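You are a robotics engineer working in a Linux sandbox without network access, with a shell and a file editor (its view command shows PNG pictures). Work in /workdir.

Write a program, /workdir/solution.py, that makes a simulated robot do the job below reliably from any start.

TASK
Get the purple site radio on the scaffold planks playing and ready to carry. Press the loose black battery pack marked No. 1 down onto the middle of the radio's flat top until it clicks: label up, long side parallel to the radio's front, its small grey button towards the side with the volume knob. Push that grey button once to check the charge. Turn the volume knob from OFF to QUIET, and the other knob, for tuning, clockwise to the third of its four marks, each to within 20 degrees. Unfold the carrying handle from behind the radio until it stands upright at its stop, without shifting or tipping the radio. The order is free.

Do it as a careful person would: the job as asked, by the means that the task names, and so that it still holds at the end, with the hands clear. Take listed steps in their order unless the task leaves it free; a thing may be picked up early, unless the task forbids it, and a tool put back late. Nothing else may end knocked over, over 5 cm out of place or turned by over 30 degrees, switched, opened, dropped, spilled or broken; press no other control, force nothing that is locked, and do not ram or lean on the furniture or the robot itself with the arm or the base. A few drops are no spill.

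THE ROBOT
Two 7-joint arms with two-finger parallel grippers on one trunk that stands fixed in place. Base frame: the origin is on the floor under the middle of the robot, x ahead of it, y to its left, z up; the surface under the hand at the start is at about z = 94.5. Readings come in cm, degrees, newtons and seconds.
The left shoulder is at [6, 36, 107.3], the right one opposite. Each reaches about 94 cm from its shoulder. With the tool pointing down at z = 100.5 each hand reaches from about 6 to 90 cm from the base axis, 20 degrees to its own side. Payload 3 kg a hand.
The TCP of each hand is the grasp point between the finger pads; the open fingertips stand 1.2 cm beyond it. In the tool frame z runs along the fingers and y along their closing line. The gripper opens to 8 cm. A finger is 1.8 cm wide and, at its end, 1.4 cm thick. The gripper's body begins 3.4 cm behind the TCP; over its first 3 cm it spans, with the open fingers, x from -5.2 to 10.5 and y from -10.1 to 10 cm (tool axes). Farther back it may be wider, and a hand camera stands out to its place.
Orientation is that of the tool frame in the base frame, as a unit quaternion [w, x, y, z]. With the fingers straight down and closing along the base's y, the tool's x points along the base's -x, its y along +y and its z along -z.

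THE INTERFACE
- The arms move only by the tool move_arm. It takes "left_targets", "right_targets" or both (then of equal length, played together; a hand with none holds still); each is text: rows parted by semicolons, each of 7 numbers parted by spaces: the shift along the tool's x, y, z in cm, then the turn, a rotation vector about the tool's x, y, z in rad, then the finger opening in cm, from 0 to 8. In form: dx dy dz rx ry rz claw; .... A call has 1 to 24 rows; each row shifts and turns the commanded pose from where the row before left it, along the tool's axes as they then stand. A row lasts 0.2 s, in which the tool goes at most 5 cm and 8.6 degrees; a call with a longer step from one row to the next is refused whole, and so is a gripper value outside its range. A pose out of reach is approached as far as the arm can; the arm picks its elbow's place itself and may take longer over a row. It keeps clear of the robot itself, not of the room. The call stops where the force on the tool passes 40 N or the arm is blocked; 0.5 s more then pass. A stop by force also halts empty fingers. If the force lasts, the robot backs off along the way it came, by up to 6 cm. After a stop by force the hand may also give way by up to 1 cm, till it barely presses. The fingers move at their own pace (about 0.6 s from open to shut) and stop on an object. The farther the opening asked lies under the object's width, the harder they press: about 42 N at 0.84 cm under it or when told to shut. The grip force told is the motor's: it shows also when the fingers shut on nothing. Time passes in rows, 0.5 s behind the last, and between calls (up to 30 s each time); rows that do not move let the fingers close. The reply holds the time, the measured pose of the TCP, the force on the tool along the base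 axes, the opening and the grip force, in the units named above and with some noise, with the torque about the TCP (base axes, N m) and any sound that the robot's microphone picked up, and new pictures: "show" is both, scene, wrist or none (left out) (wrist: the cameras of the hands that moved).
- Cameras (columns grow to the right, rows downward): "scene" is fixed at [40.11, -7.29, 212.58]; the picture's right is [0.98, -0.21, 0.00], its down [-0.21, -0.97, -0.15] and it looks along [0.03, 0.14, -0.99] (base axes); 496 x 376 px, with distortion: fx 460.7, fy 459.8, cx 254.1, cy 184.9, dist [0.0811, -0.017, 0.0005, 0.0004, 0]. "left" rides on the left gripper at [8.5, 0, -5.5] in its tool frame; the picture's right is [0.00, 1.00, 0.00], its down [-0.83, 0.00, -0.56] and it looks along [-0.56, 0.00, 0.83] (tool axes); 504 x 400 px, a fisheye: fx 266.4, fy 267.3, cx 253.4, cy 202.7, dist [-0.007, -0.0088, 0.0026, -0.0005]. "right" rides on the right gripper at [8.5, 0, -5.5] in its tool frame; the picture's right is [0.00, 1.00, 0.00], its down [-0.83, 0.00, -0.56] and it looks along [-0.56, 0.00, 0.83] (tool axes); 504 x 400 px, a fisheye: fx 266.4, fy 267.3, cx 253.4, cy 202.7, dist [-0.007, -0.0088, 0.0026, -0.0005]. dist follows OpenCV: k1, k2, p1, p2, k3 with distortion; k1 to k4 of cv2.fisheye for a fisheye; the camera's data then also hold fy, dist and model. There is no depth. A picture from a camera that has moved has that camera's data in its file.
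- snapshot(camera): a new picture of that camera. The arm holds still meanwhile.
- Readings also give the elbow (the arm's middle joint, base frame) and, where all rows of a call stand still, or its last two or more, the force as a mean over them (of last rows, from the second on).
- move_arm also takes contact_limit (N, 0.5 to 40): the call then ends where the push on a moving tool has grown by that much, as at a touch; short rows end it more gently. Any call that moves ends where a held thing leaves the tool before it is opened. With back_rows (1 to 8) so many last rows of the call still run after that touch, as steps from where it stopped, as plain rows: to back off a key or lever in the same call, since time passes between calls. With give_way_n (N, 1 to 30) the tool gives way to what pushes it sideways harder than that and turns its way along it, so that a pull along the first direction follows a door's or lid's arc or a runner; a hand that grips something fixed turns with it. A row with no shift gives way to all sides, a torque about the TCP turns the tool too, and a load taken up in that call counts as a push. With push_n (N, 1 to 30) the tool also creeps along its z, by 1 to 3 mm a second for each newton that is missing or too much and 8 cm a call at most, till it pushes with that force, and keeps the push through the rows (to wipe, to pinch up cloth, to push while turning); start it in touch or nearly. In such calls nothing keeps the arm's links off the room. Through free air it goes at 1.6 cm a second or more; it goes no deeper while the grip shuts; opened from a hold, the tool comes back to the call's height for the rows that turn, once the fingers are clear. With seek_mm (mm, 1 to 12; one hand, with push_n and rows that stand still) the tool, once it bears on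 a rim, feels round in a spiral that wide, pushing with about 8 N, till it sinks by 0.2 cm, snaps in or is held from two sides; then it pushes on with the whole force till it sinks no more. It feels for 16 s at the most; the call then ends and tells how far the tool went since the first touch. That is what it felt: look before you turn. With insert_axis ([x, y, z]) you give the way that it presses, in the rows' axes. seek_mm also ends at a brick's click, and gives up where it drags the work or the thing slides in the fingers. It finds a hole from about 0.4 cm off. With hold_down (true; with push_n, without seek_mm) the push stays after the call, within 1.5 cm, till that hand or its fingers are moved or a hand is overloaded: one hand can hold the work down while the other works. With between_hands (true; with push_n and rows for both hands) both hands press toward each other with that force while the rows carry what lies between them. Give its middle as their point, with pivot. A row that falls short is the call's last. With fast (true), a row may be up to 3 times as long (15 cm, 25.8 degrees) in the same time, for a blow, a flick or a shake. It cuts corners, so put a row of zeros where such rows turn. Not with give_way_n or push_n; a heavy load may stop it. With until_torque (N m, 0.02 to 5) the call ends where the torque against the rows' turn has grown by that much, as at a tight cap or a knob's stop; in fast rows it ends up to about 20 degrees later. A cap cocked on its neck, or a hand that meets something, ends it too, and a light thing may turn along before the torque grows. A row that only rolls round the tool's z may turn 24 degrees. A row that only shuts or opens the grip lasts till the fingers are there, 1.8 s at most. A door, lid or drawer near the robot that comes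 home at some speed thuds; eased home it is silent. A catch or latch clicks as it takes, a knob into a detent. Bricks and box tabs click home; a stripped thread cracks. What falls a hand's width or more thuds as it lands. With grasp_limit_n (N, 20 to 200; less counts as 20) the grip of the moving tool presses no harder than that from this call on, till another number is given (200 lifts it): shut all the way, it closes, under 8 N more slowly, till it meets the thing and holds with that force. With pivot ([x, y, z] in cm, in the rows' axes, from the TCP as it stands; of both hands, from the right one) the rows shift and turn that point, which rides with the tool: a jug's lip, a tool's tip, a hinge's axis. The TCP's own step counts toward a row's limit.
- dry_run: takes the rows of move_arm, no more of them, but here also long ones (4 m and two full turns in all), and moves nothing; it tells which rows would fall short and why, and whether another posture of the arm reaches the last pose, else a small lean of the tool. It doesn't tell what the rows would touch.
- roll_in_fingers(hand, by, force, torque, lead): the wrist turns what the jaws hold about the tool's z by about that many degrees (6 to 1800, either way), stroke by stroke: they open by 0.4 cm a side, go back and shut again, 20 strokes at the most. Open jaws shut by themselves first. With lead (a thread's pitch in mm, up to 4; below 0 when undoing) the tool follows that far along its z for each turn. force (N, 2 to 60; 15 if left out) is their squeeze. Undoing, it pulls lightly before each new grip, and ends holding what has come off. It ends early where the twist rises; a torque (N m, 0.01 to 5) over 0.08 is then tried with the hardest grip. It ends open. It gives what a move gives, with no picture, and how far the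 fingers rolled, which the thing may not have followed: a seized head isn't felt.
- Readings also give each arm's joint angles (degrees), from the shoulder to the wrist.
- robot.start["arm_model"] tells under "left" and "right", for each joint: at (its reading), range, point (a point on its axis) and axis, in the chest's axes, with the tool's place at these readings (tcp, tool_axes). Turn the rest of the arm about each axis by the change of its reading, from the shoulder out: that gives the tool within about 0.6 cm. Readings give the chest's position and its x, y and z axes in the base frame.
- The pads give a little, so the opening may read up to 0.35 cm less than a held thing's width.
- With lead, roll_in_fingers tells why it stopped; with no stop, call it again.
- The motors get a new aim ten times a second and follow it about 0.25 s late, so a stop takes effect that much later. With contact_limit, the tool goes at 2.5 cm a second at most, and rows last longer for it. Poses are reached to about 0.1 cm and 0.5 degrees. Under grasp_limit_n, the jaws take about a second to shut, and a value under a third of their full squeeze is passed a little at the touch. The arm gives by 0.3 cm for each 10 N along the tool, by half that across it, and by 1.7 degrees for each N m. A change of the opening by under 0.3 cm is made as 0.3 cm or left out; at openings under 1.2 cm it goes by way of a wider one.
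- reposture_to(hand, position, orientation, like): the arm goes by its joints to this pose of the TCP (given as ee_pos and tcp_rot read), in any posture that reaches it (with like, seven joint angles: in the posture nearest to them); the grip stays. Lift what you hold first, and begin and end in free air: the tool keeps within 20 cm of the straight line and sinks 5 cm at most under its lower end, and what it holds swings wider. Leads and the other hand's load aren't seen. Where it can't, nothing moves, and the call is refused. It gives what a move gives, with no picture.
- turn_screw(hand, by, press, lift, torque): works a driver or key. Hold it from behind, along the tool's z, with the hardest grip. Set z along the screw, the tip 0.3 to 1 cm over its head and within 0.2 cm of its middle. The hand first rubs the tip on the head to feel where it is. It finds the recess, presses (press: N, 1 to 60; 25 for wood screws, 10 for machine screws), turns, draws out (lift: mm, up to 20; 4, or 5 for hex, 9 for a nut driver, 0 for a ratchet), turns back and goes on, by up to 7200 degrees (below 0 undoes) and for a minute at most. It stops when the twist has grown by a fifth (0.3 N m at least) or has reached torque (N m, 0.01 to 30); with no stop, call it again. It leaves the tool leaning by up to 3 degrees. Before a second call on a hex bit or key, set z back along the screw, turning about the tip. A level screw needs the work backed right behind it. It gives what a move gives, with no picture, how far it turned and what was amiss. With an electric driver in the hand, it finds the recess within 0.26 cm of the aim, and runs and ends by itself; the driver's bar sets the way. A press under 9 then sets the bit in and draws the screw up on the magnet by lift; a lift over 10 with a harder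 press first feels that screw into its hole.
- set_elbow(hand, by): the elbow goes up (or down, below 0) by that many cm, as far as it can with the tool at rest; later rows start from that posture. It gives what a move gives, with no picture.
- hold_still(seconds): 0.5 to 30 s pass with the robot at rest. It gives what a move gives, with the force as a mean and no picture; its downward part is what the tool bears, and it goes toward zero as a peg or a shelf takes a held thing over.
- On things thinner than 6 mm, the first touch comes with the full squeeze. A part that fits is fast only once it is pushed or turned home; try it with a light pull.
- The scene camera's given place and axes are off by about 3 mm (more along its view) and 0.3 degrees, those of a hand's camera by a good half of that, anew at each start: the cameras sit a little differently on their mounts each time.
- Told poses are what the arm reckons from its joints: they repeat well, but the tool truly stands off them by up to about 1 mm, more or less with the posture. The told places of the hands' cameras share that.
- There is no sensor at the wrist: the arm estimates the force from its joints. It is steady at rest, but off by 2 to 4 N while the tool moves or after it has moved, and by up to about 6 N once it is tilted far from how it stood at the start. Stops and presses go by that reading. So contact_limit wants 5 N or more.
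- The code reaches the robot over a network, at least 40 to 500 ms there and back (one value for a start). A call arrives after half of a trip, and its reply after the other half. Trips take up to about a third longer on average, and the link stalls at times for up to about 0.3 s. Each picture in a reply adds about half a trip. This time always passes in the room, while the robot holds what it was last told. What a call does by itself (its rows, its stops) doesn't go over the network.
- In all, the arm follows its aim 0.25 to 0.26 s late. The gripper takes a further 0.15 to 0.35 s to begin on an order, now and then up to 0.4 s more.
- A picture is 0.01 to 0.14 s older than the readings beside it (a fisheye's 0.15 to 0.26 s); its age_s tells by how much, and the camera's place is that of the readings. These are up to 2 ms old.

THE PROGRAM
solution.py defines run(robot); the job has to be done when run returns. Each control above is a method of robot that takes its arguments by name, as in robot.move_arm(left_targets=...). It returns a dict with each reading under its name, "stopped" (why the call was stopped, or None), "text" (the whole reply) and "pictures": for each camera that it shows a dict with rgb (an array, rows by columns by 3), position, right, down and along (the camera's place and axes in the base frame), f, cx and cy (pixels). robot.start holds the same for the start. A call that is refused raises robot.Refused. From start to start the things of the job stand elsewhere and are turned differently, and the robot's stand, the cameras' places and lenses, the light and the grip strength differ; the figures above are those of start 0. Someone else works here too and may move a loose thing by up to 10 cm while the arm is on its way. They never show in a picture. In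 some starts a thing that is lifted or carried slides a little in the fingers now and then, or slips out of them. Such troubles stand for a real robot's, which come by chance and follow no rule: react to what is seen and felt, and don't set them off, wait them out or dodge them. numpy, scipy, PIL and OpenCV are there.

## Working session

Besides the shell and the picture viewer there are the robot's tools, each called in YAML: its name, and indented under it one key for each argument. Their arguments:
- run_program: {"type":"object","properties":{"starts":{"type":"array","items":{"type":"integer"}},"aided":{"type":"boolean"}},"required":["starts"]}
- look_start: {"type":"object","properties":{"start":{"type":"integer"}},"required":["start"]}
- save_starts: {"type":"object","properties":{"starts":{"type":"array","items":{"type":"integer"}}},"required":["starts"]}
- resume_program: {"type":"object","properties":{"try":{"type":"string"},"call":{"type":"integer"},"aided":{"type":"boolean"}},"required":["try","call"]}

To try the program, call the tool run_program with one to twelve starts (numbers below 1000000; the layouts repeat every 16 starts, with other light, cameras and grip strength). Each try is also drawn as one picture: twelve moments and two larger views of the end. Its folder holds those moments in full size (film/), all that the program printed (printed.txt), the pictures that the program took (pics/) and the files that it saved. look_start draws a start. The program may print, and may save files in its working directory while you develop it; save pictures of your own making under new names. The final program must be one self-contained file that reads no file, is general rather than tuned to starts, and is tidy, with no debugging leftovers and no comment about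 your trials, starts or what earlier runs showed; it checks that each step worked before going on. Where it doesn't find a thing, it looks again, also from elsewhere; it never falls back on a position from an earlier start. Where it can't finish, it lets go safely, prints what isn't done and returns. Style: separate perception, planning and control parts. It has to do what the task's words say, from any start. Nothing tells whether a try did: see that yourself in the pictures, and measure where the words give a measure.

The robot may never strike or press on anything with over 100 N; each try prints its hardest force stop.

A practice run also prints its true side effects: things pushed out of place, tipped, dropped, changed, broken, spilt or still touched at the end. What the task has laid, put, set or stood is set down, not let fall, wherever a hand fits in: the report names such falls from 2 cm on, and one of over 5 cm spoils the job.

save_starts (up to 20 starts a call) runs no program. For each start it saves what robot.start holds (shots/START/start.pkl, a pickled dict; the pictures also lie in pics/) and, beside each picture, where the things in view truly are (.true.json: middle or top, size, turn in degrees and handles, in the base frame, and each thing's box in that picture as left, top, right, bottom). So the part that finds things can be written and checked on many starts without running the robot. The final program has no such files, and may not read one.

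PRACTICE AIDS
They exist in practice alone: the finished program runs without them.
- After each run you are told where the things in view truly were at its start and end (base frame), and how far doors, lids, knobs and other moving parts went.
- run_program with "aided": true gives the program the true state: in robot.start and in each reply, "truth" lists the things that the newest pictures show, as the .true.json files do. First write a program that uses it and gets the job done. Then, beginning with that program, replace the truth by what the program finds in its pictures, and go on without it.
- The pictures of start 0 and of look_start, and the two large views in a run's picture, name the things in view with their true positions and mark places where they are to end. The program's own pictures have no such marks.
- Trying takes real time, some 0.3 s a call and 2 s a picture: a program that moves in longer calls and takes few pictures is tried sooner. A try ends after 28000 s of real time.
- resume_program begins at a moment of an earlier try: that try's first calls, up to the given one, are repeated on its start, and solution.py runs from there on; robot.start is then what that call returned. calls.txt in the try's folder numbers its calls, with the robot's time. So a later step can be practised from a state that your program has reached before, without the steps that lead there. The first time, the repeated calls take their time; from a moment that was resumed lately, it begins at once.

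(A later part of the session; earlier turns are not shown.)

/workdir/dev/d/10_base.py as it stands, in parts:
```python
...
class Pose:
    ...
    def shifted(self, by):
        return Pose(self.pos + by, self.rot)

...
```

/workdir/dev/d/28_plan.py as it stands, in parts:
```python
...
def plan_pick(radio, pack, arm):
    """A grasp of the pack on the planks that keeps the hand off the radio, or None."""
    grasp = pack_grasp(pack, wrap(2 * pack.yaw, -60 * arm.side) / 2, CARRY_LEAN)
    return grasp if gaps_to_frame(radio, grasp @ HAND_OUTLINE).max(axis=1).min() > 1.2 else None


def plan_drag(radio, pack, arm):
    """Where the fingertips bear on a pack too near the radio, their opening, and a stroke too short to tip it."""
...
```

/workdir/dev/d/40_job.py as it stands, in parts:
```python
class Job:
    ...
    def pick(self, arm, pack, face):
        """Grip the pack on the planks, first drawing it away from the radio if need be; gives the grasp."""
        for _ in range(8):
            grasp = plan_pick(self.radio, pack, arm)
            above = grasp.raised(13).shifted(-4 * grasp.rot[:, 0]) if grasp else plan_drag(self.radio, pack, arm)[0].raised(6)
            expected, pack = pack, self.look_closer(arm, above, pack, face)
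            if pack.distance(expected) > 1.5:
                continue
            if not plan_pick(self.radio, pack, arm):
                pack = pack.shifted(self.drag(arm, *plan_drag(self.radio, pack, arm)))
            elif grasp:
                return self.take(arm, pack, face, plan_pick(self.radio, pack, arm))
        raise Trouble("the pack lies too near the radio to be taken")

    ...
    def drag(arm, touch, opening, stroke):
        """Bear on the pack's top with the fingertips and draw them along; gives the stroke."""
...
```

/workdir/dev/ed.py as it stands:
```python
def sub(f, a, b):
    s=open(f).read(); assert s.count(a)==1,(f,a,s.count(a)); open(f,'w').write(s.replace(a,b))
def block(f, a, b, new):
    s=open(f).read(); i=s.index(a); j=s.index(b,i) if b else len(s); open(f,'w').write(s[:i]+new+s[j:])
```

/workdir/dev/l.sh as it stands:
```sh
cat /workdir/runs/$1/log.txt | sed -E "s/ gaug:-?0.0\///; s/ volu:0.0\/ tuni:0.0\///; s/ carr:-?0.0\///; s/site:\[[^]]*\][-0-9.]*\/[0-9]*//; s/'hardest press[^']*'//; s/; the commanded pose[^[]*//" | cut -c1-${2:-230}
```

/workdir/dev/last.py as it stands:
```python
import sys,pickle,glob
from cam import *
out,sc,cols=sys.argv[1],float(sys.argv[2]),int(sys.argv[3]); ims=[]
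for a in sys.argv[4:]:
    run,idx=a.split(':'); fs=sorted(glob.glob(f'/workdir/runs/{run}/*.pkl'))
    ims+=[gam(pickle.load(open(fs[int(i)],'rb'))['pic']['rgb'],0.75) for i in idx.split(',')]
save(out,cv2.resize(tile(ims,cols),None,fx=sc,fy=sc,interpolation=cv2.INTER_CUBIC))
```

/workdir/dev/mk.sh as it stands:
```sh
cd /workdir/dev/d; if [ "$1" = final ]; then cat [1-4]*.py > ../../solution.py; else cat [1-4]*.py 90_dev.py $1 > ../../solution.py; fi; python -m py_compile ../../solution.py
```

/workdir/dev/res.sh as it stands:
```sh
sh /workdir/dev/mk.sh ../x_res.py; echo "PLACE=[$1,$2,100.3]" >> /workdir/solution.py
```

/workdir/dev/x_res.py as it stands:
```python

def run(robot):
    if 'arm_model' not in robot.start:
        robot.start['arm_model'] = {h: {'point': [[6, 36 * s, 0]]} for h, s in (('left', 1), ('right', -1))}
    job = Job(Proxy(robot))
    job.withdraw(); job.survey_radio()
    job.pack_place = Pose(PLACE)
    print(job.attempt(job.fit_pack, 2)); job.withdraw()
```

```bash
cd /workdir/dev; cat > m.sh <<'E'
sh /workdir/dev/l.sh $1 400 | sed -E 's/ q \[[^]]*\]//; s/much as was a.*//; s/stopped in row ([0-9]+) \([a-z]* hand\):/r\1/' | grep -v 'spot_radio\|survey_radio\|reposture_to' | cut -c1-${2:-170}
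E
sh m.sh 028_start212 | tail -n +28 | head -150
```

```text
    spot_pack 0.80 <[ 44.77 -16.08 101.7 ] 166.0>
    spot_pack 0.57 <[ 82.65 -42.59 100.8 ] 104.0>
#32 r 14  > 363.8 [44.77, -16.14, 134.13] F [0.9, -1.9, -1.2] w 8.0  
#34 snap 9 right see_pack  batt:[45.0, -16.4, 98.1]-13.0/90
    spot_pack 0.79 <[ 45.29 -16.07 101.7 ] 166.0>
#35 r 14  > 369.2 [45.27, -16.07, 134.17] F [0.5, -0.2, -1.1] w 8.0  
#37 snap 10 right see_pack  batt:[45.0, -16.4, 98.1]-13.0/90
    spot_pack 0.82 <[ 44.64 -15.96 101.7 ] 166.0>
#38 r 14  > 374.8 [44.61, -16.01, 134.24] F [-1.3, 0.3, -1.3] w 8.0  
#39 r 13  > 378.2 [44.7, -16.0, 109.25] F [0.7, -0.4, -1.7] w 8.0  
#40 r 3  > 379.6 [44.67, -16.08, 109.36] F [1.2, 0.2, -2.8] w 8.0  
#42 snap 11 right see_pack  batt:[45.0, -16.4, 98.1]-13.0/90
    spot_pack 0.62 <[ 45.43 -16.1  101.7 ] 168.0>
#43 r 19 {'contact_limit': 6} > 386.1 [45.43, -16.09, 103.89] F [0.7, -0.9, -0.4] w 7.01  
#44 r 12 {'contact_limit': 6} > 388.7 [45.5, -16.12, 103.28] F [0.4, -0.4, -1.5] w 7.01 r9 CONTACT 
#45 r 4 {'push_n': 11} > 390.3 [45.57, -16.07, 103.26] F [-0.4, -5.9, 10.0] w 7.01  
#46 r 10 {'push_n': 11} > 393.1 [45.52, -19.43, 103.25] F [0.2, 7.8, 18.2] w 7.01  
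#47 r 5  > 394.9 [45.31, -19.67, 108.46] F [-0.7, -1.1, -0.4] w 7.01  
#48 r 1  > 396.4 [45.37, -18.96, 109.3] F [0.4, -1.1, 0.3] w 8.0  
#49 r 3  > 397.8 [45.4, -19.11, 109.29] F [1.0, -0.6, -0.4] w 8.0  
#51 snap 12 right see_pack  batt:[45.0, -19.3, 98.1]-9.0/90
    spot_pack 0.57 <[ 45.22 -19.07 101.7 ] -8.0>
#52 r 19 {'contact_limit': 6} > 404.3 [45.24, -18.13, 103.9] F [-0.2, -0.8, -1.6] w 7.01  
#53 r 12 {'contact_limit': 6} > 406.8 [45.26, -18.11, 103.26] F [0.8, -0.4, -0.1] w 7.01 r8 CONTACT 
#54 r 4 {'push_n': 11} > 408.4 [45.32, -18.07, 103.26] F [-2.2, -5.7, 9.7] w 7.01  
#55 r 10 {'push_n': 11} > 411.2 [45.29, -21.72, 103.25] F [1.5, 1.2, 18.3] w 7.01  
#56 r 5  > 413.0 [45.07, -21.67, 108.48] F [-0.1, 0.0, -0.5] w 7.01  
#57 r 20  > 417.8 [49.1, -23.54, 134.15] F [0.9, -2.2, -0.8] w 7.01  
#58 r 11  > 420.8 [48.89, -23.69, 113.7] F [0.4, -0.2, -1.3] w 8.0  
#59 r 3  > 422.2 [49.12, -23.57, 113.71] F [0.5, -0.9, -2.3] w 8.0  
#61 snap 13 right see_pack  batt:[44.9, -22.8, 98.1]-8.0/90
    spot_pack 0.83 <[ 44.84 -22.4  101.7 ] -8.0>
#62 r 19 {'contact_limit': 6} > 428.7 [46.92, -22.43, 108.68] F [-0.8, -0.3, -2.2] w 7.01  
#63 r 18 {'contact_limit': 6} > 433.1 [44.84, -21.44, 103.9] F [-0.8, -1.5, -1.0] w 7.01  
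#64 r 12 {'contact_limit': 6} > 435.6 [44.84, -21.45, 103.27] F [-1.0, -0.8, 0.2] w 7.01 r8 CONTACT 
#65 r 4 {'push_n': 11} > 437.2 [44.94, -21.4, 103.24] F [-2.8, -4.0, 9.0] w 6.97  
#66 r 5 {'push_n': 11} > 439.0 [44.91, -22.65, 103.26] F [-2.2, 7.0, 25.7] w 6.97  
#67 r 5  > 440.8 [44.8, -22.93, 108.54] F [0.3, 0.3, -1.5] w 7.01  
#68 r 20  > 445.6 [48.7, -24.78, 134.11] F [0.4, -1.4, -2.2] w 7.01  
#69 r 11  > 448.6 [48.66, -24.76, 113.66] F [0.1, -2.3, -2.6] w 8.0  
#70 r 3  > 450.0 [48.66, -24.74, 113.7] F [0.6, -2.2, -1.9] w 8.0  
#72 snap 14 right see_pack  batt:[45.0, -23.9, 98.1]-8.0/90
    spot_pack 0.84 <[ 44.78 -23.43 101.7 ] 172.0>
#73 r 3  > 453.4 [44.74, -23.4, 104.04] F [-1.3, -1.4, -1.1] w 8.0  
#74 r 14 {'contact_limit': 8} > 457.0 [44.76, -23.45, 100.06] F [-0.5, -1.6, -1.3] w 8.0  
#75 r 1 {'grasp_limit_n': 200} > 459.1 [44.76, -23.5, 100.05] F [-1.9, -2.4, -1.0] w 5.8  
#76 r 3  > 460.5 [44.77, -23.34, 103.04] F [-0.7, -1.7, -7.7] w 5.8  
#77 r 8  > 462.9 [50.43, -26.78, 102.96] F [1.5, -0.9, -6.2] w 5.8  
#78 r 24 {'contact_limit': 6} > 468.5 [50.45, -26.7, 100.07] F [0.1, -2.1, -5.4] w 5.8  
#79 r 24 {'contact_limit': 6} > 470.1 [50.48, -26.71, 100.04] F [0.3, -1.4, -7.3] w 5.8 r4 CONTACT 
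#80 r 4 {'push_n': 12} > 471.7 [50.59, -26.68, 100.06] F [-3.8, -3.1, 7.7] w 5.8  
#81 r 3  > 473.1 [50.61, -26.67, 100.06] F [-0.2, -2.6, 6.3] w 5.8  
#82 r 1  > 474.1 [50.57, -26.69, 100.06] F [0.9, -1.6, 4.2] w 5.8  
#83 r 3  > 475.5 [50.55, -26.71, 100.05] F [0.2, -0.4, 1.1] w 5.8  
#84 r 1  > 477.8 [50.52, -26.71, 100.05] F [-0.2, -0.9, -1.2] w 8.0  
#85 r 5  > 479.6 [49.72, -26.72, 104.07] F [0.1, -3.3, -2.6] w 8.0  
#86 r 20  > 484.4 [50.44, -30.73, 134.21] F [-1.0, 0.0, -1.9] w 8.0  
#87 r 11  > 487.4 [50.47, -30.62, 113.69] F [-0.3, -1.7, -1.2] w 8.0  
#88 r 3  > 488.8 [50.42, -30.7, 113.72] F [-0.3, -1.5, -1.7] w 8.0  
#90 snap 15 right see_pack  batt:[50.8, -26.8, 98.1]-1.0/90
    spot_pack 0.75 <[ 50.88 -26.53 101.7 ] 178.0>
#92 snap 16 right tip_over  batt:[50.8, -26.8, 98.1]-1.0/90
    label_shows True
#93 r 5  > 494.5 [50.88, -24.32, 107.1] F [1.1, -2.2, -1.5] w 8.0  
#94 r 12 {'contact_limit': 6} > 497.7 [51.01, -24.32, 103.75] F [1.0, -1.1, -0.9] w 4.0  
#95 r 12 {'contact_limit': 6} > 500.1 [50.99, -24.28, 102.96] F [0.6, -1.6, -0.3] w 4.0 r8 CONTACT 
#96 r 4 {'push_n': 11} > 501.8 [50.99, -24.28, 102.95] F [-2.4, -3.1, 11.0] w 4.0  
#97 r 17 {'push_n': 11} > 505.9 [51.28, -17.78, 101.19] F [-0.9, -0.5, 2.0] w 4.0  
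#98 r 6  > 507.9 [51.24, -17.91, 109.2] F [-1.3, 0.0, -1.6] w 4.0  
#99 r 3  > 509.3 [51.3, -17.87, 112.16] F [-1.0, -1.4, -1.5] w 4.0  
#100 r 18  > 513.9 [23.92, -41.9, 140.06] F [-0.4, -0.9, -1.6] w 4.0  
#103 snap 17 scene search_pictures 
    spot_pack 0.85 <[ 51.35 -22.15 100.3 ] 0.0>
    spot_pack 0.48 <[ 54.4   -9.59 126.51] 2.0>
    spot_pack 0.36 <[ 34.  -34.9 101.7] 88.0>
    spot_pack 0.22 <[ 33.25   4.29 100.8 ] 88.0>
#104 r 14  > 521.9 [51.37, -22.11, 134.31] F [1.4, -1.6, 0.0] w 8.0  
#106 snap 18 right see_pack  batt:[50.9, -22.4, 97.4]-2.0/0
    spot_pack 0.88 <[ 51.1  -22.55 100.3 ] -2.0>
    locate <[ 51.09 -22.56 100.3 ] -1.5>
#107 r 14  > 527.4 [51.08, -22.57, 134.17] F [0.5, 0.1, -1.3] w 8.0  
#109 snap 19 right see_pack  batt:[50.9, -22.4, 97.4]-2.0/0
    spot_pack 0.85 <[ 50.74 -22.56 100.3 ] -2.0>
    locate <[ 50.91 -22.35 100.3 ] -1.9>
#110 r 14  > 532.8 [50.92, -21.34, 134.2] F [-0.8, -0.8, -1.0] w 8.0  
#111 r 14  > 536.6 [50.88, -21.26, 107.86] F [-0.6, 0.0, 0.1] w 8.0  
#112 r 3  > 538.0 [51.0, -21.36, 107.99] F [-0.5, -0.7, 0.0] w 8.0  
#114 snap 20 right see_pack  batt:[50.9, -22.4, 97.4]-2.0/0
    spot_pack 0.85 <[ 50.9  -22.17 100.3 ] -4.0>
    locate <[ 50.87 -22.2  100.28] -2.1>
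#115 r 19 {'contact_limit': 6} > 544.5 [50.8, -21.27, 102.32] F [-0.7, -0.5, -1.8] w 7.01  
#116 r 12 {'contact_limit': 6} > 546.8 [50.81, -21.28, 101.88] F [-1.2, -0.9, -1.3] w 7.01 r7 CONTACT 
#117 r 4 {'push_n': 11} > 548.4 [50.85, -21.2, 101.85] F [-3.1, -3.7, 8.9] w 7.01  
#118 r 6 {'push_n': 11} > 550.4 [50.91, -23.08, 101.84] F [0.9, 4.5, 17.8] w 7.01  
#119 r 5  > 552.2 [50.68, -23.14, 107.06] F [-1.3, -0.6, -3.2] w 7.01  
#120 r 20  > 557.0 [54.85, -24.64, 134.12] F [-0.2, -1.1, -0.3] w 7.01  
#121 r 11  > 560.0 [54.62, -24.6, 112.39] F [0.7, -1.3, -1.6] w 8.0  
#122 r 3  > 561.4 [54.75, -24.7, 112.25] F [1.1, -1.2, -1.1] w 8.0  
#124 snap 21 right see_pack  batt:[51.0, -24.1, 97.4]-2.0/0
    spot_pack 0.81 <[ 51.06 -24.   100.28] -2.0>
    locate <[ 51.08 -23.97 100.23] -2.0>
#125 r 3  > 564.7 [51.03, -23.95, 102.52] F [-1.1, -1.5, -0.4] w 8.0  
#126 r 14 {'contact_limit': 8} > 568.3 [51.06, -23.95, 98.5] F [-0.9, -0.5, -0.8] w 8.0  
#127 r 1 {'grasp_limit_n': 200} > 570.2 [51.04, -23.96, 98.52] F [-1.5, -1.1, -1.0] w 7.19  
#128 r 4  > 571.8 [51.1, -23.97, 101.61] F [0.2, -0.5, -6.5] w 7.19  
#129 r 19  > 576.4 [56.04, -3.7, 127.78] F [0.3, -0.9, -6.0] w 7.19  
#130 r 24 {'contact_limit': 6} > 582.1 [56.13, -3.67, 124.91] F [0.4, -0.8, -5.9] w 7.19  
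#131 r 24 {'contact_limit': 6} > 583.8 [56.08, -3.72, 124.76] F [0.5, -1.2, -4.0] w 7.19 r5 CONTACT 
#132 r 4 {'push_n': 12} > 585.4 [56.14, -3.67, 124.77] F [-0.3, -3.5, 7.0] w 7.19  
#133 r 3  > 586.8 [56.14, -3.66, 124.77] F [-0.5, -2.4, 11.4] w 7.19  
#134 r 2  > 588.0 [56.16, -3.68, 124.77] F [0.5, -0.9, -2.8] w 7.19  
#135 r 3  > 589.4 [56.17, -3.68, 124.77] F [2.0, -1.5, -5.0] w 7.19  
#136 r 1  > 590.6 [56.16, -3.66, 124.64] F [1.0, -1.6, -0.9] w 8.0  
#137 r 5  > 592.4 [55.38, -3.68, 129.05] F [1.2, -1.7, -1.0] w 8.0  
#138 r 4  > 594.0 [47.41, -15.65, 131.07] F [-0.8, 0.1, 0.1] w 8.0  
#139 r 3  > 595.4 [46.84, -15.69, 134.12] F [1.9, -0.6, -1.6] w 8.0  
#140 r 10  > 598.3 [24.1, -42.05, 140.11] F [0.4, -0.4, -1.6] w 8.0  
#143 snap 22 scene search_pictures 
    spot_pack 0.72 <[ 56.5  -7.6 100.3] 0.0>
    spot_pack 0.87 <[ 56.65  -3.39 126.51] 0.0>
    spot_pack 0.44 <[ 55.65  -2.15 101.7 ] -180.0>
    spot_pack 0.21 <[ 33.21   4.05 100.8 ] 88.0>
#144 l 15  > 606.1 [56.66, -3.45, 134.15] F [0.0, -2.0, 1.4] w 8.0  
#146 snap 23 left see_pack  batt:[56.1, -3.7, 123.6]-2.0/0
    spot_pack 0.69 <[ 56.05  -3.64 126.51] -2.0>
    locate <[ 56.1   -3.7  126.43] -1.8>
    follow <[ 57.92   1.27 120.77] -1.3>
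#147 l 1  > 608.9 [56.08, -3.62, 134.31] F [1.9, 0.3, 0.8] w 8.0  
#148 l 3  > 610.3 [56.18, -3.65, 134.25] F [1.1, -0.8, -0.2] w 8.0  
#150 snap 24 left see_pack  batt:[56.1, -3.7, 123.6]-2.0/0
    spot_pack 0.69 <[ 56.1   -3.7  126.43] -2.0>
    locate <[ 56.13  -3.7  126.41] -1.8>
    follow <[ 57.91   1.25 120.79] -1.4>
#151 l 2  > 613.4 [56.03, -3.7, 128.73] F [0.1, -1.8, -0.1] w 8.0  
#152 l 1  > 614.4 [56.13, -3.77, 128.68] F [0.5, -1.3, -0.3] w 8.0  
#153 l 14 {'contact_limit': 8} > 618.0 [56.15, -3.76, 124.7] F [1.8, -1.1, -0.1] w 8.0  
#154 l 1 {'grasp_limit_n': 200} > 620.0 [56.15, -3.75, 124.72] F [1.6, -1.8, 0.1] w 7.19  
#155 l 19  > 624.6 [55.49, 1.26, 126.95] F [1.7, -1.0, -6.7] w 7.19  
#156 l 1  > 625.6 [55.45, 1.31, 126.92] F [0.4, -0.8, -7.9] w 7.19  
#157 l 24 {'contact_limit': 6} > 630.2 [55.46, 1.3, 124.89] F [2.1, -2.5, -6.0] w 7.19 r19 CONTACT 
#158 l 15 {'push_n': 30} > 634.0 [55.23, 1.26, 124.75] F [-2.8, -4.0, 23.8] w 7.19  ['heard: snap']
#159 l 3  > 635.4 [55.23, 1.26, 124.75] F [-2.8, -4.2, 23.9] w 7.19  
#160 l 4  > 637.0 [55.33, 1.25, 124.76] F [1.1, -3.9, 7.9] w 7.19  
#161 l 3  > 638.4 [55.33, 1.25, 124.76] F [0.9, -3.8, 8.4] w 7.19  
#162 l 1  > 639.4 [55.38, 1.25, 124.76] F [1.1, -3.5, 5.1] w 7.19  
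#163 l 3  > 640.8 [55.38, 1.25, 124.76] F [1.1, -3.6, 5.4] w 7.19  
#164 l 1  > 641.8 [55.35, 1.25, 124.76] F [1.7, -4.8, 3.1] w 7.19  
#165 l 3  > 643.2 [55.35, 1.25, 124.76] F [1.4, -4.7, 3.3] w 7.19  
#166 l 1  > 644.9 [55.38, 1.25, 124.79] F [0.8, -1.5, 1.1] w 8.0  
#167 l 5  > 646.6 [55.4, 1.27, 128.33] F [-0.4, -1.1, -1.1] w 8.0  
```

```bash
cd /workdir/dev/d; python - <<'E'
exec(open('../ed.py').read())
sub('40_job.py','''            if not plan_pick(self.radio, pack, arm):
                pack = pack.shifted(self.drag(arm, *plan_drag(self.radio, pack, arm)))
            elif grasp:
''','''            if not grasp:
                pack = pack.shifted(self.drag(arm, *plan_drag(self.radio, pack, arm)))
            elif plan_pick(self.radio, pack, arm):
''')
E
cd ..; sh res.sh 48 -8
```

```text
(no output)
```

resume_program:
  try: "026_start215"
  call: 74
  aided: true

```text
start 215: the program ran to its end; ended at 566 s after 196 calls; force stops 0; side effects: none; picture: runs/029_start215/film.png
truly, at the start (base frame, cm): site radio middle [56.6, 13.4, 108.3], turned -90.0 degrees; battery gauge button middle [46.0, -8.0, 100.7], slid to -0.0 (shut 0.0, open 0.3); radio volume knob middle [48.5, 18.4, 108.0], turned to 0.0 degrees (shut 0.0, open 180.0); radio tuning knob middle [48.5, 8.4, 108.0], turned to 0.0 degrees (shut 0.0, open 210.0); radio carrying handle middle [76.2, 13.4, 118.8], turned to -0.0 degrees (shut 0.0, open 90.0)
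truly, at the end (base frame, cm): site radio middle [56.6, 13.5, 108.3], turned -90.0 degrees; battery gauge button middle [55.5, 15.5, 127.0], slid to -0.0 (shut 0.0, open 0.3); radio volume knob middle [48.5, 18.5, 108.0], turned to 0.0 degrees (shut 0.0, open 180.0); radio tuning knob middle [48.5, 8.5, 108.0], turned to 0.0 degrees (shut 0.0, open 210.0); radio carrying handle middle [76.2, 13.4, 118.8], turned to -0.0 degrees (shut 0.0, open 90.0); screw gun bit middle [28.2, 42.8, 98.2], turned to -0.2 degrees (shut 0.0, open 360.0)
truly, parts that move: battery gauge button slides from 0 (shut) to 3 (open) mm: -0 at the start, -0 to 3 on the way, -0 at the end; radio volume knob turns from 0 (shut) to 180 (open) degrees: 0 at the start, 0 to 0 on the way, 0 at the end; radio tuning knob turns from 0 (shut) to 210 (open) degrees: 0 at the start, 0 to 0 on the way, 0 at the end; radio carrying handle turns from 0 (shut) to 90 (open) degrees: -0 at the start, -0 to -0 on the way, -0 at the end; screw gun bit turns from 0 (shut) to 360 (open) degrees: -0.2 at the start, -0.2 to -0.2 on the way, -0.2 at the end; laser pendulum switch turns from 0 (shut) to 60 (open) degrees: -0 at the start, -0 to -0 on the way, -0 at the end
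None
```

```bash
cd /workdir/dev; sh m.sh 029_start215 | tail -n +14 | grep -v "spot_pack 0.[0-4]" | head -110
```

```text
#23 snap 6 scene search_pictures 
    spot_pack 0.59 <[ 79.4  10.9 100.3] -88.0>
    spot_pack 0.80 <[ 38.14 -20.74 100.8 ] -64.0>
#24 r 14  > 191.0 [38.18, -20.71, 134.24] F [-0.1, -0.4, -1.7] w 8.0  
#26 snap 7 right see_pack  batt:[38.1, -21.1, 97.8]-66.0/176
    spot_pack 0.89 <[ 37.99 -21.34 100.8 ] -66.0>
#27 r 14  > 196.6 [37.99, -21.37, 134.23] F [0.3, 0.8, -1.9] w 8.0  
#29 snap 8 right see_pack  batt:[38.1, -21.1, 97.8]-66.0/176
    spot_pack 0.87 <[ 37.73 -20.91 100.8 ] -66.0>
#30 r 17  > 202.8 [36.19, -17.31, 134.14] F [0.5, -0.2, -2.9] w 8.0  
#31 r 11  > 205.8 [36.03, -17.26, 112.83] F [0.0, 0.5, 0.9] w 8.0  
#32 r 3  > 207.2 [36.1, -17.3, 112.84] F [-0.5, 0.7, 0.5] w 8.0  
#34 snap 9 right see_pack  batt:[38.1, -21.1, 97.8]-66.0/176
    spot_pack 0.68 <[ 38.13 -21.29 100.8 ] 110.0>
#35 r 3  > 210.6 [38.06, -21.27, 103.02] F [1.0, 0.5, -1.4] w 8.0  
#36 r 1  > 211.6 [38.18, -21.36, 103.15] F [0.0, 0.6, -2.1] w 8.0  
#37 r 14 {'contact_limit': 8} > 215.2 [38.14, -21.18, 99.07] F [-0.7, -1.3, -1.6] w 8.0  
#38 r 1 {'grasp_limit_n': 200} > 217.1 [38.14, -21.18, 99.08] F [-0.4, -1.3, -1.6] w 7.34  
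#39 r 4  > 218.8 [38.1, -21.32, 102.07] F [-0.2, -0.4, -9.3] w 7.34  
#40 r 21  > 223.8 [45.55, -14.56, 102.15] F [0.6, 0.7, -7.6] w 7.34  
#41 r 22 {'contact_limit': 6} > 229.0 [45.62, -14.58, 99.42] F [-0.4, 0.1, -6.9] w 7.34  
#42 r 21 {'contact_limit': 6} > 231.0 [45.6, -14.6, 99.17] F [-1.2, 0.8, -5.8] w 7.34 r6 CONTACT 
#43 r 4 {'push_n': 12} > 232.6 [45.58, -14.57, 99.08] F [-5.7, 0.0, 5.0] w 7.34  
#44 r 3  > 234.1 [45.59, -14.56, 99.08] F [-5.6, 0.0, 4.9] w 7.34  
#45 r 1  > 236.4 [45.63, -14.58, 99.17] F [-0.9, 1.2, -2.4] w 8.0  
#46 r 5  > 238.2 [44.87, -14.61, 103.12] F [1.6, -0.6, -2.7] w 8.0  
#47 r 20  > 243.0 [45.58, -18.55, 134.16] F [-1.5, 0.5, -3.3] w 8.0  
#48 r 11  > 246.1 [45.39, -18.71, 112.82] F [0.1, -0.1, -2.2] w 8.0  
#49 r 3  > 247.5 [45.53, -18.62, 112.82] F [0.2, -0.5, -2.6] w 8.0  
#51 snap 10 right see_pack  batt:[45.6, -14.5, 97.8]-176.0/176
    spot_pack 0.77 <[ 45.59 -15.04 100.8 ] -174.0>
#52 r 5  > 251.3 [45.3, -12.18, 106.2] F [-1.7, -0.4, -2.8] w 8.0  
#53 r 12 {'contact_limit': 6} > 254.5 [45.32, -12.18, 102.83] F [-0.8, 1.9, -1.6] w 4.0  
#54 r 12 {'contact_limit': 6} > 257.4 [45.39, -12.09, 102.1] F [-0.4, 0.8, 1.0] w 4.0 r10 CONTACT much as was  
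#55 r 4 {'push_n': 11} > 259.1 [45.41, -11.96, 101.95] F [0.5, 3.2, 9.5] w 4.03  
#56 r 17 {'push_n': 11} > 263.3 [44.62, -5.68, 99.79] F [0.3, 1.8, -1.4] w 4.0  
#57 r 6  > 265.4 [44.61, -5.73, 108.21] F [1.0, 0.5, -3.0] w 4.0  
#58 r 4  > 267.0 [44.59, -5.77, 111.18] F [0.6, -0.1, -3.0] w 4.0  
#59 r 20  > 272.0 [23.84, -41.98, 139.97] F [0.5, 0.8, -1.3] w 4.0  
#62 snap 11 scene search_pictures 
    spot_pack 0.58 <[ 79.4  10.9 100.3] -88.0>
    spot_pack 0.70 <[ 45.27  -8.88 101.7 ] 6.0>
    spot_pack 0.53 <[ 48.85 -34.   100.8 ] -2.0>
#63 r 14  > 280.3 [45.25, -8.84, 134.25] F [-0.6, 0.7, -1.1] w 8.0  
#65 snap 12 right see_pack  batt:[45.1, -9.5, 98.1]-174.0/90
    spot_pack 0.76 <[ 45.    -9.33 101.7 ] -174.0>
#66 r 14  > 285.9 [45.05, -9.36, 134.18] F [0.0, -0.2, -0.7] w 8.0  
#68 snap 13 right see_pack  batt:[45.1, -9.5, 98.1]-174.0/90
    spot_pack 0.77 <[ 44.7   -9.03 101.7 ] -174.0>
#69 r 14  > 291.5 [44.67, -8.0, 134.27] F [-1.2, -0.9, -1.2] w 8.0  
#70 r 13  > 294.9 [44.67, -8.06, 109.37] F [-0.3, -0.2, 0.3] w 8.0  
#71 r 3  > 296.4 [44.69, -8.08, 109.21] F [-0.7, -0.1, -0.2] w 8.0  
#73 snap 14 right see_pack  batt:[45.1, -9.5, 98.1]-174.0/90
    spot_pack 0.70 <[ 44.95  -9.35 101.7 ] -174.0>
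#74 r 18 {'contact_limit': 6} > 302.7 [45.02, -8.33, 103.95] F [-1.0, 0.8, -1.4] w 6.99  
#75 r 12 {'contact_limit': 6} > 305.3 [45.02, -8.27, 103.19] F [-1.6, 0.3, -1.8] w 6.99 r9 CONTACT 
#76 r 4 {'push_n': 11} > 307.0 [45.12, -8.23, 103.2] F [-3.8, -1.7, 9.9] w 6.99  
#77 r 9 {'push_n': 11} > 309.6 [45.23, -11.25, 103.19] F [-2.3, 3.0, 19.4] w 6.99  
#78 r 5  > 311.4 [45.04, -11.18, 108.44] F [-1.2, -0.9, -2.0] w 6.99  
#79 r 18  > 315.8 [48.78, -12.18, 134.2] F [-1.7, 1.1, -2.4] w 6.99  
#80 r 11  > 318.8 [48.88, -12.12, 113.67] F [1.1, 0.8, -1.7] w 8.0  
#81 r 3  > 320.2 [48.85, -12.27, 113.66] F [0.5, 1.1, -2.3] w 8.0  
#83 snap 15 right see_pack  batt:[45.3, -12.3, 98.1]-173.0/90
    spot_pack 0.77 <[ 44.92 -11.9  101.7 ] 6.0>
#84 r 3  > 323.7 [44.87, -11.88, 103.97] F [0.4, 0.0, -1.1] w 8.0  
#85 r 14 {'contact_limit': 8} > 327.3 [44.92, -11.91, 100.01] F [0.5, -0.3, -0.5] w 8.0  
#86 r 1 {'grasp_limit_n': 200} > 329.3 [44.91, -11.93, 100.01] F [1.3, 1.0, -0.9] w 5.8  
#87 r 3  > 330.7 [44.86, -11.93, 103.03] F [0.5, -0.4, -8.8] w 5.8  
#88 r 6  > 332.9 [45.6, -14.6, 103.03] F [1.3, 1.6, -9.1] w 5.8  
#89 r 24 {'contact_limit': 6} > 338.5 [45.58, -14.53, 100.05] F [-0.6, 1.1, -7.9] w 5.8  
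#90 r 24 {'contact_limit': 6} > 340.1 [45.63, -14.53, 100.01] F [-0.6, 1.1, -8.2] w 5.8 r4 CONTACT 
#91 r 4 {'push_n': 12} > 341.7 [45.7, -14.49, 99.97] F [-2.0, 1.6, 4.4] w 5.8  
#92 r 3  > 343.1 [45.7, -14.5, 99.94] F [-0.2, 2.2, 4.0] w 5.8  
#93 r 1  > 344.9 [45.7, -14.53, 99.95] F [-1.4, 1.2, -1.4] w 8.0  
#94 r 5  > 346.8 [44.92, -14.55, 103.77] F [1.4, 0.8, -3.7] w 8.0  
#95 r 20  > 351.6 [45.54, -18.67, 134.26] F [1.8, 0.1, -2.5] w 8.0  
#96 r 11  > 354.6 [45.48, -18.71, 113.7] F [-0.5, 1.6, -0.4] w 8.0  
#97 r 3  > 356.0 [45.56, -18.58, 113.68] F [-0.8, 1.1, -0.3] w 8.0  
#99 snap 16 right see_pack  batt:[46.0, -14.5, 98.1]180.0/90
    spot_pack 0.68 <[ 45.86 -14.14 101.7 ] -180.0>
#101 snap 17 right tip_over  batt:[46.0, -14.5, 98.1]180.0/90
    label_shows True
#102 r 5  > 361.7 [45.87, -12.01, 107.06] F [-1.0, 1.7, -3.1] w 8.0  
#103 r 12 {'contact_limit': 6} > 364.9 [45.85, -11.85, 103.72] F [-0.4, 1.3, -2.6] w 4.0  
#104 r 12 {'contact_limit': 6} > 367.7 [45.84, -11.84, 102.95] F [0.8, 2.3, -2.9] w 4.0 r10 CONTACT much as was  
#105 r 4 {'push_n': 11} > 369.3 [45.86, -11.84, 102.93] F [0.4, -2.2, 11.2] w 4.03  
#106 r 17 {'push_n': 11} > 373.6 [45.85, -5.38, 100.41] F [-1.1, -0.4, -2.4] w 4.0  
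#107 r 6  > 375.6 [45.84, -5.37, 109.18] F [0.8, 0.5, -2.9] w 4.0  
#108 r 3  > 377.0 [45.87, -5.39, 112.07] F [0.4, 1.2, -2.6] w 4.0  
#109 r 18  > 381.6 [23.89, -41.97, 140.01] F [1.2, 0.6, -2.9] w 4.0  
#111 snap 18 scene search_pictures 
    spot_pack 0.85 <[ 46.35  -9.9  100.3 ] -180.0>
#112 r 14  > 388.2 [46.36, -9.86, 134.17] F [0.5, -0.4, -2.6] w 8.0  
#114 snap 19 right see_pack  batt:[46.1, -10.1, 97.4]-179.0/0
    spot_pack 0.87 <[ 46.   -10.25 100.3 ] -180.0>
    locate <[ 46.05 -10.26 100.32] -179.4>
#115 r 14  > 393.8 [46.06, -10.31, 134.22] F [-0.1, 2.4, -1.5] w 8.0  
#117 snap 20 right see_pack  batt:[46.1, -10.1, 97.4]-179.0/0
    spot_pack 0.86 <[ 45.95 -10.11 100.32] -180.0>
    locate <[ 46.1  -10.08 100.33] -179.2>
#118 r 14  > 399.2 [46.09, -9.07, 134.16] F [-1.7, 0.1, -1.5] w 8.0  
#119 r 14  > 402.9 [46.08, -9.02, 108.01] F [0.1, 0.3, -2.6] w 8.0  
#120 r 3  > 404.3 [46.13, -9.05, 107.87] F [0.1, 0.5, -2.6] w 8.0  
#122 snap 21 right see_pack  batt:[46.1, -10.1, 97.4]-179.0/0
    spot_pack 0.81 <[ 46.   -10.18 100.33] -178.0>
    locate <[ 46.05 -10.12 100.31] -179.2>
#123 r 18 {'contact_limit': 6} > 410.6 [45.96, -9.11, 102.44] F [-1.3, 1.0, 0.3] w 6.99  
#124 r 12 {'contact_limit': 6} > 413.3 [46.01, -9.15, 101.79] F [0.3, 1.1, 0.0] w 6.99 r9 CONTACT 
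#125 r 4 {'push_n': 11} > 414.9 [46.05, -9.02, 101.78] F [-2.8, -4.0, 10.5] w 6.96  
#126 r 6 {'push_n': 11} > 416.9 [46.09, -10.7, 101.78] F [1.3, 10.4, 17.8] w 6.99  
```

```bash
cd /workdir/dev; sh m.sh 029_start215 | grep -v "spot_pack 0.[0-4]" | tail -32; for r in 212 215 220; do echo == $r; sh m.sh 026_start$r | grep -B2 'DROP\|TROUBLE' | cut -c1-200; done; sh res.sh 48 -13
```

```text
#171 snap 26 left see_pack  batt:[56.3, 8.5, 123.6]-180.0/0
    spot_pack 0.66 <[ 56.35   8.61 126.47] -180.0>
    locate <[ 56.37   8.61 126.46] -179.6>
    follow <[ 58.06  13.55 120.68] -0.1>
#172 l 13  > 517.2 [56.47, 8.62, 134.19] F [1.6, -0.7, -0.4] w 8.0  
#173 l 13  > 520.6 [56.36, 8.6, 134.24] F [-0.1, 0.2, 0.5] w 8.0  
#174 l 1  > 521.7 [56.36, 8.59, 134.24] F [-0.2, 0.3, 0.6] w 8.0  
#175 l 3  > 523.1 [56.36, 8.61, 134.13] F [-0.3, 0.1, 0.6] w 8.0  
#177 snap 27 left see_pack  batt:[56.3, 8.5, 123.6]-180.0/0
    spot_pack 0.86 <[ 56.47   8.61 126.46] -180.0>
    locate <[ 56.44   8.64 126.43] -179.6>
    follow <[ 58.26  13.63 120.71] -0.0>
#178 l 2  > 526.3 [56.4, 8.72, 128.71] F [1.5, 0.6, 1.4] w 8.0  
#179 l 14 {'contact_limit': 8} > 529.9 [56.39, 8.6, 124.85] F [0.6, 0.9, -0.4] w 8.0  
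#180 l 1 {'grasp_limit_n': 200} > 532.0 [56.42, 8.65, 124.81] F [0.6, 2.2, 0.4] w 7.19  
#181 l 19  > 536.7 [55.84, 13.55, 126.93] F [0.3, 0.0, -5.6] w 7.19  
#182 l 1  > 537.7 [55.83, 13.56, 126.86] F [-0.2, 0.0, -5.8] w 7.19  
#183 l 24 {'contact_limit': 6} > 542.5 [55.72, 13.6, 125.03] F [-0.5, 0.9, -5.9] w 7.19 r20 CONTACT 
#184 l 15 {'push_n': 30} > 546.4 [55.62, 13.64, 124.86] F [-2.1, 0.4, 24.6] w 7.19  ['heard: snap']
#185 l 3  > 547.8 [55.62, 13.64, 124.86] F [-2.3, 0.3, 24.5] w 7.19  
#186 l 4  > 549.4 [55.62, 13.64, 124.85] F [-4.1, 0.8, 7.3] w 7.19  
#187 l 3  > 550.8 [55.62, 13.64, 124.84] F [-7.4, 1.8, 6.6] w 7.19  
#188 l 1  > 551.8 [55.62, 13.64, 124.83] F [-4.4, 0.7, 6.3] w 7.19  
#189 l 3  > 553.2 [55.61, 13.64, 124.82] F [-1.2, 0.4, 2.6] w 7.19  
#190 l 1  > 555.3 [55.62, 13.64, 124.83] F [0.6, 0.8, 0.0] w 8.0  
#191 l 4  > 556.9 [55.81, 13.66, 128.28] F [-0.3, -0.4, -0.5] w 8.0  
#192 l 4  > 558.5 [55.85, 13.64, 133.88] F [0.2, 0.2, -0.4] w 8.0  
#194 snap 28 left see_pack  batt:[55.5, 13.5, 123.6]-90.0/0
    spot_pack 0.81 <[ 55.59  13.52 126.51] -90.0>
    locate <[ 55.64  13.55 126.47] -89.7>
    follow <[ 58.09  13.49 120.69] 0.0>
#195 l 14  > 564.0 [24.12, 42.14, 139.91] F [2.9, 0.1, 0.1] w 8.0  
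== 212
#41 r 10  > 84.1 [53.11, -24.31, 130.8] F [1.3, -0.6, -7.3] w 7.19  
#42 r 7  > 86.3 [56.15, -4.07, 130.8] F [0.6, -1.2, -0.7] w 8.0  ['heard: click, thud']
DROP -16.4 2 7 -25.3
--
#98 r 10  > 198.9 [50.32, -24.57, 130.84] F [1.7, -1.0, -7.0] w 7.22  
#99 r 8  > 201.3 [56.11, -3.97, 130.83] F [0.3, -1.2, -2.5] w 8.0  ['heard: thud']
DROP -15.3 3 8 -25.7
--
#137 r 10  > 271.4 [53.9, -33.9, 130.84] F [2.4, -2.0, -8.0] w 7.19  
#138 r 11  > 274.4 [55.94, -3.88, 131.0] F [1.0, -1.5, -1.1] w 8.0  ['heard: thud']
DROP -19.3 5 11 -35.1
== 215
#54 r 10  > 114.3 [48.27, -11.66, 130.82] F [0.6, 0.5, -8.9] w 7.19  
#55 r 8  > 116.9 [56.26, 8.55, 130.78] F [0.8, 0.6, -3.1] w 8.0  ['heard: thud, click']
DROP -12.7 4 8 -25.2
== 220
#42 r 10  > 83.2 [48.33, -14.62, 130.79] F [0.0, 0.4, -6.8] w 7.2  
#43 r 7  > 85.4 [52.47, 5.92, 130.81] F [1.4, -0.7, -1.2] w 8.0  ['heard: click, thud, click, click']
DROP -16.9 2 7 -25.5
```

resume_program:
  try: "026_start220"
  call: 61
  aided: true

```text
start 220: the program ran to its end; ended at 232 s after 65 calls; force stops 0; side effects: battery tipped; picture: runs/030_start220/film.png
truly, at the start (base frame, cm): site radio middle [53.0, 11.0, 108.3], turned -90.0 degrees; battery gauge button middle [46.0, -13.0, 100.7], slid to -0.0 (shut 0.0, open 0.3); radio volume knob middle [44.9, 16.0, 108.0], turned to 0.0 degrees (shut 0.0, open 180.0); radio tuning knob middle [44.9, 6.0, 108.0], turned to 0.0 degrees (shut 0.0, open 210.0); radio carrying handle middle [72.6, 11.0, 118.8], turned to -0.0 degrees (shut 0.0, open 90.0)
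truly, at the end (base frame, cm): site radio middle [53.0, 11.0, 108.3], turned -90.0 degrees; radio volume knob middle [44.9, 16.0, 108.0], turned to 0.0 degrees (shut 0.0, open 180.0); radio tuning knob middle [44.9, 6.0, 108.0], turned to 0.0 degrees (shut 0.0, open 210.0); radio carrying handle middle [72.6, 11.0, 118.8], turned to -0.0 degrees (shut 0.0, open 90.0); screw gun bit middle [28.2, 37.8, 98.2], turned to -0.2 degrees (shut 0.0, open 360.0)
truly, parts that move: battery gauge button slides from 0 (shut) to 3 (open) mm: -0 at the start, -0 to 3 on the way, 3 at the end; radio volume knob turns from 0 (shut) to 180 (open) degrees: 0 at the start, 0 to 0 on the way, 0 at the end; radio tuning knob turns from 0 (shut) to 210 (open) degrees: 0 at the start, 0 to 0 on the way, 0 at the end; radio carrying handle turns from 0 (shut) to 90 (open) degrees: -0 at the start, -0 to -0 on the way, -0 at the end; screw gun bit turns from 0 (shut) to 360 (open) degrees: -0.2 at the start, -0.2 to -0.2 on the way, -0.2 at the end; screw gun trigger slides from 0 (shut) to 8 (open) mm: -0 at the start, -0 to -0 on the way, -0 at the end; laser pendulum switch turns from 0 (shut) to 60 (open) degrees: -0 at the start, -0 to -0 on the way, -0 at the end
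the fingers met something on their way round the pack
```

```bash
cd /workdir/dev; sh m.sh 030_start220 | tail -n +14 | grep -v "spot_pack 0.[0-4]" | head -32; python last.py /tmp/a.png 1.3 2 030_start220:7,8,9,6
```

```text
#23 snap 6 scene search_pictures 
    spot_pack 0.58 <[ 23.85  28.9  100.3 ] -92.0>
    spot_pack 0.66 <[ 50.5  -22.25 100.8 ] -2.0>
#24 r 14  > 156.0 [50.46, -22.15, 134.31] F [-1.5, -0.1, 0.0] w 8.0  
#26 snap 7 right see_pack  batt:[51.1, -21.3, 97.8]-97.0/176
    spot_pack 0.71 <[ 51.2  -21.47 100.8 ] -96.0>
#27 r 14  > 161.3 [51.25, -21.53, 134.13] F [0.4, -0.3, 0.3] w 8.0  
#29 snap 8 right see_pack  batt:[51.1, -21.3, 97.8]-97.0/176
    spot_pack 0.79 <[ 50.83 -21.35 100.8 ] -98.0>
#30 r 13  > 166.5 [51.39, -17.41, 134.24] F [-0.4, -0.8, -0.3] w 8.0  
#31 r 11  > 169.4 [51.36, -17.53, 112.75] F [-2.0, -0.6, 1.6] w 8.0  
#32 r 3  > 170.8 [51.35, -17.52, 112.78] F [-1.6, -0.7, 1.5] w 8.0  
#34 snap 9 right see_pack  batt:[51.1, -21.3, 97.8]-97.0/176
    spot_pack 0.73 <[ 51.16 -21.51 100.8 ] 84.0>
#35 r 3  > 174.0 [51.16, -21.51, 103.12] F [0.4, 0.2, 1.3] w 8.0  
#36 r 14 {'contact_limit': 8} > 176.4 [51.18, -21.5, 101.61] F [-0.9, -0.5, 1.0] w 8.0 r8 CONTACT 
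TROUBLE the fingers met something on their way round the pack
#37 r 4  > 177.9 [51.14, -22.04, 104.57] F [-2.2, -0.7, -1.4] w 8.0  
#38 r 19  > 182.6 [24.13, -42.03, 140.11] F [-1.0, 0.3, -1.3] w 8.0  
#40 snap 10 scene search_pictures 
#41 l 12  > 187.8 [55.08, 10.79, 134.18] F [-0.6, 1.3, 0.5] w 8.0  
    locate <[ 54.21  10.89 120.73] 0.0>
#44 l 13  > 192.8 [54.21, 10.88, 134.23] F [1.3, -0.9, 1.0] w 8.0  
    locate <[ 54.19  10.9  120.71] 0.1>
#47 l 13  > 198.0 [24.02, 41.96, 140.11] F [0.6, -0.5, 0.6] w 8.0  
#50 snap 13 scene search_pictures 
    spot_pack 0.58 <[ 23.86  28.94 100.3 ] -94.0>
    spot_pack 0.66 <[ 50.5  -22.25 100.8 ] -2.0>
#51 r 14  > 205.4 [50.49, -22.27, 134.26] F [-1.4, -0.2, -1.1] w 8.0  
#53 snap 14 right see_pack  batt:[51.1, -21.3, 97.8]-97.0/176
    spot_pack 0.72 <[ 51.1  -21.46 100.8 ] -96.0>
#54 r 14  > 210.8 [51.13, -21.5, 134.22] F [-0.8, -0.8, -1.3] w 8.0  
```

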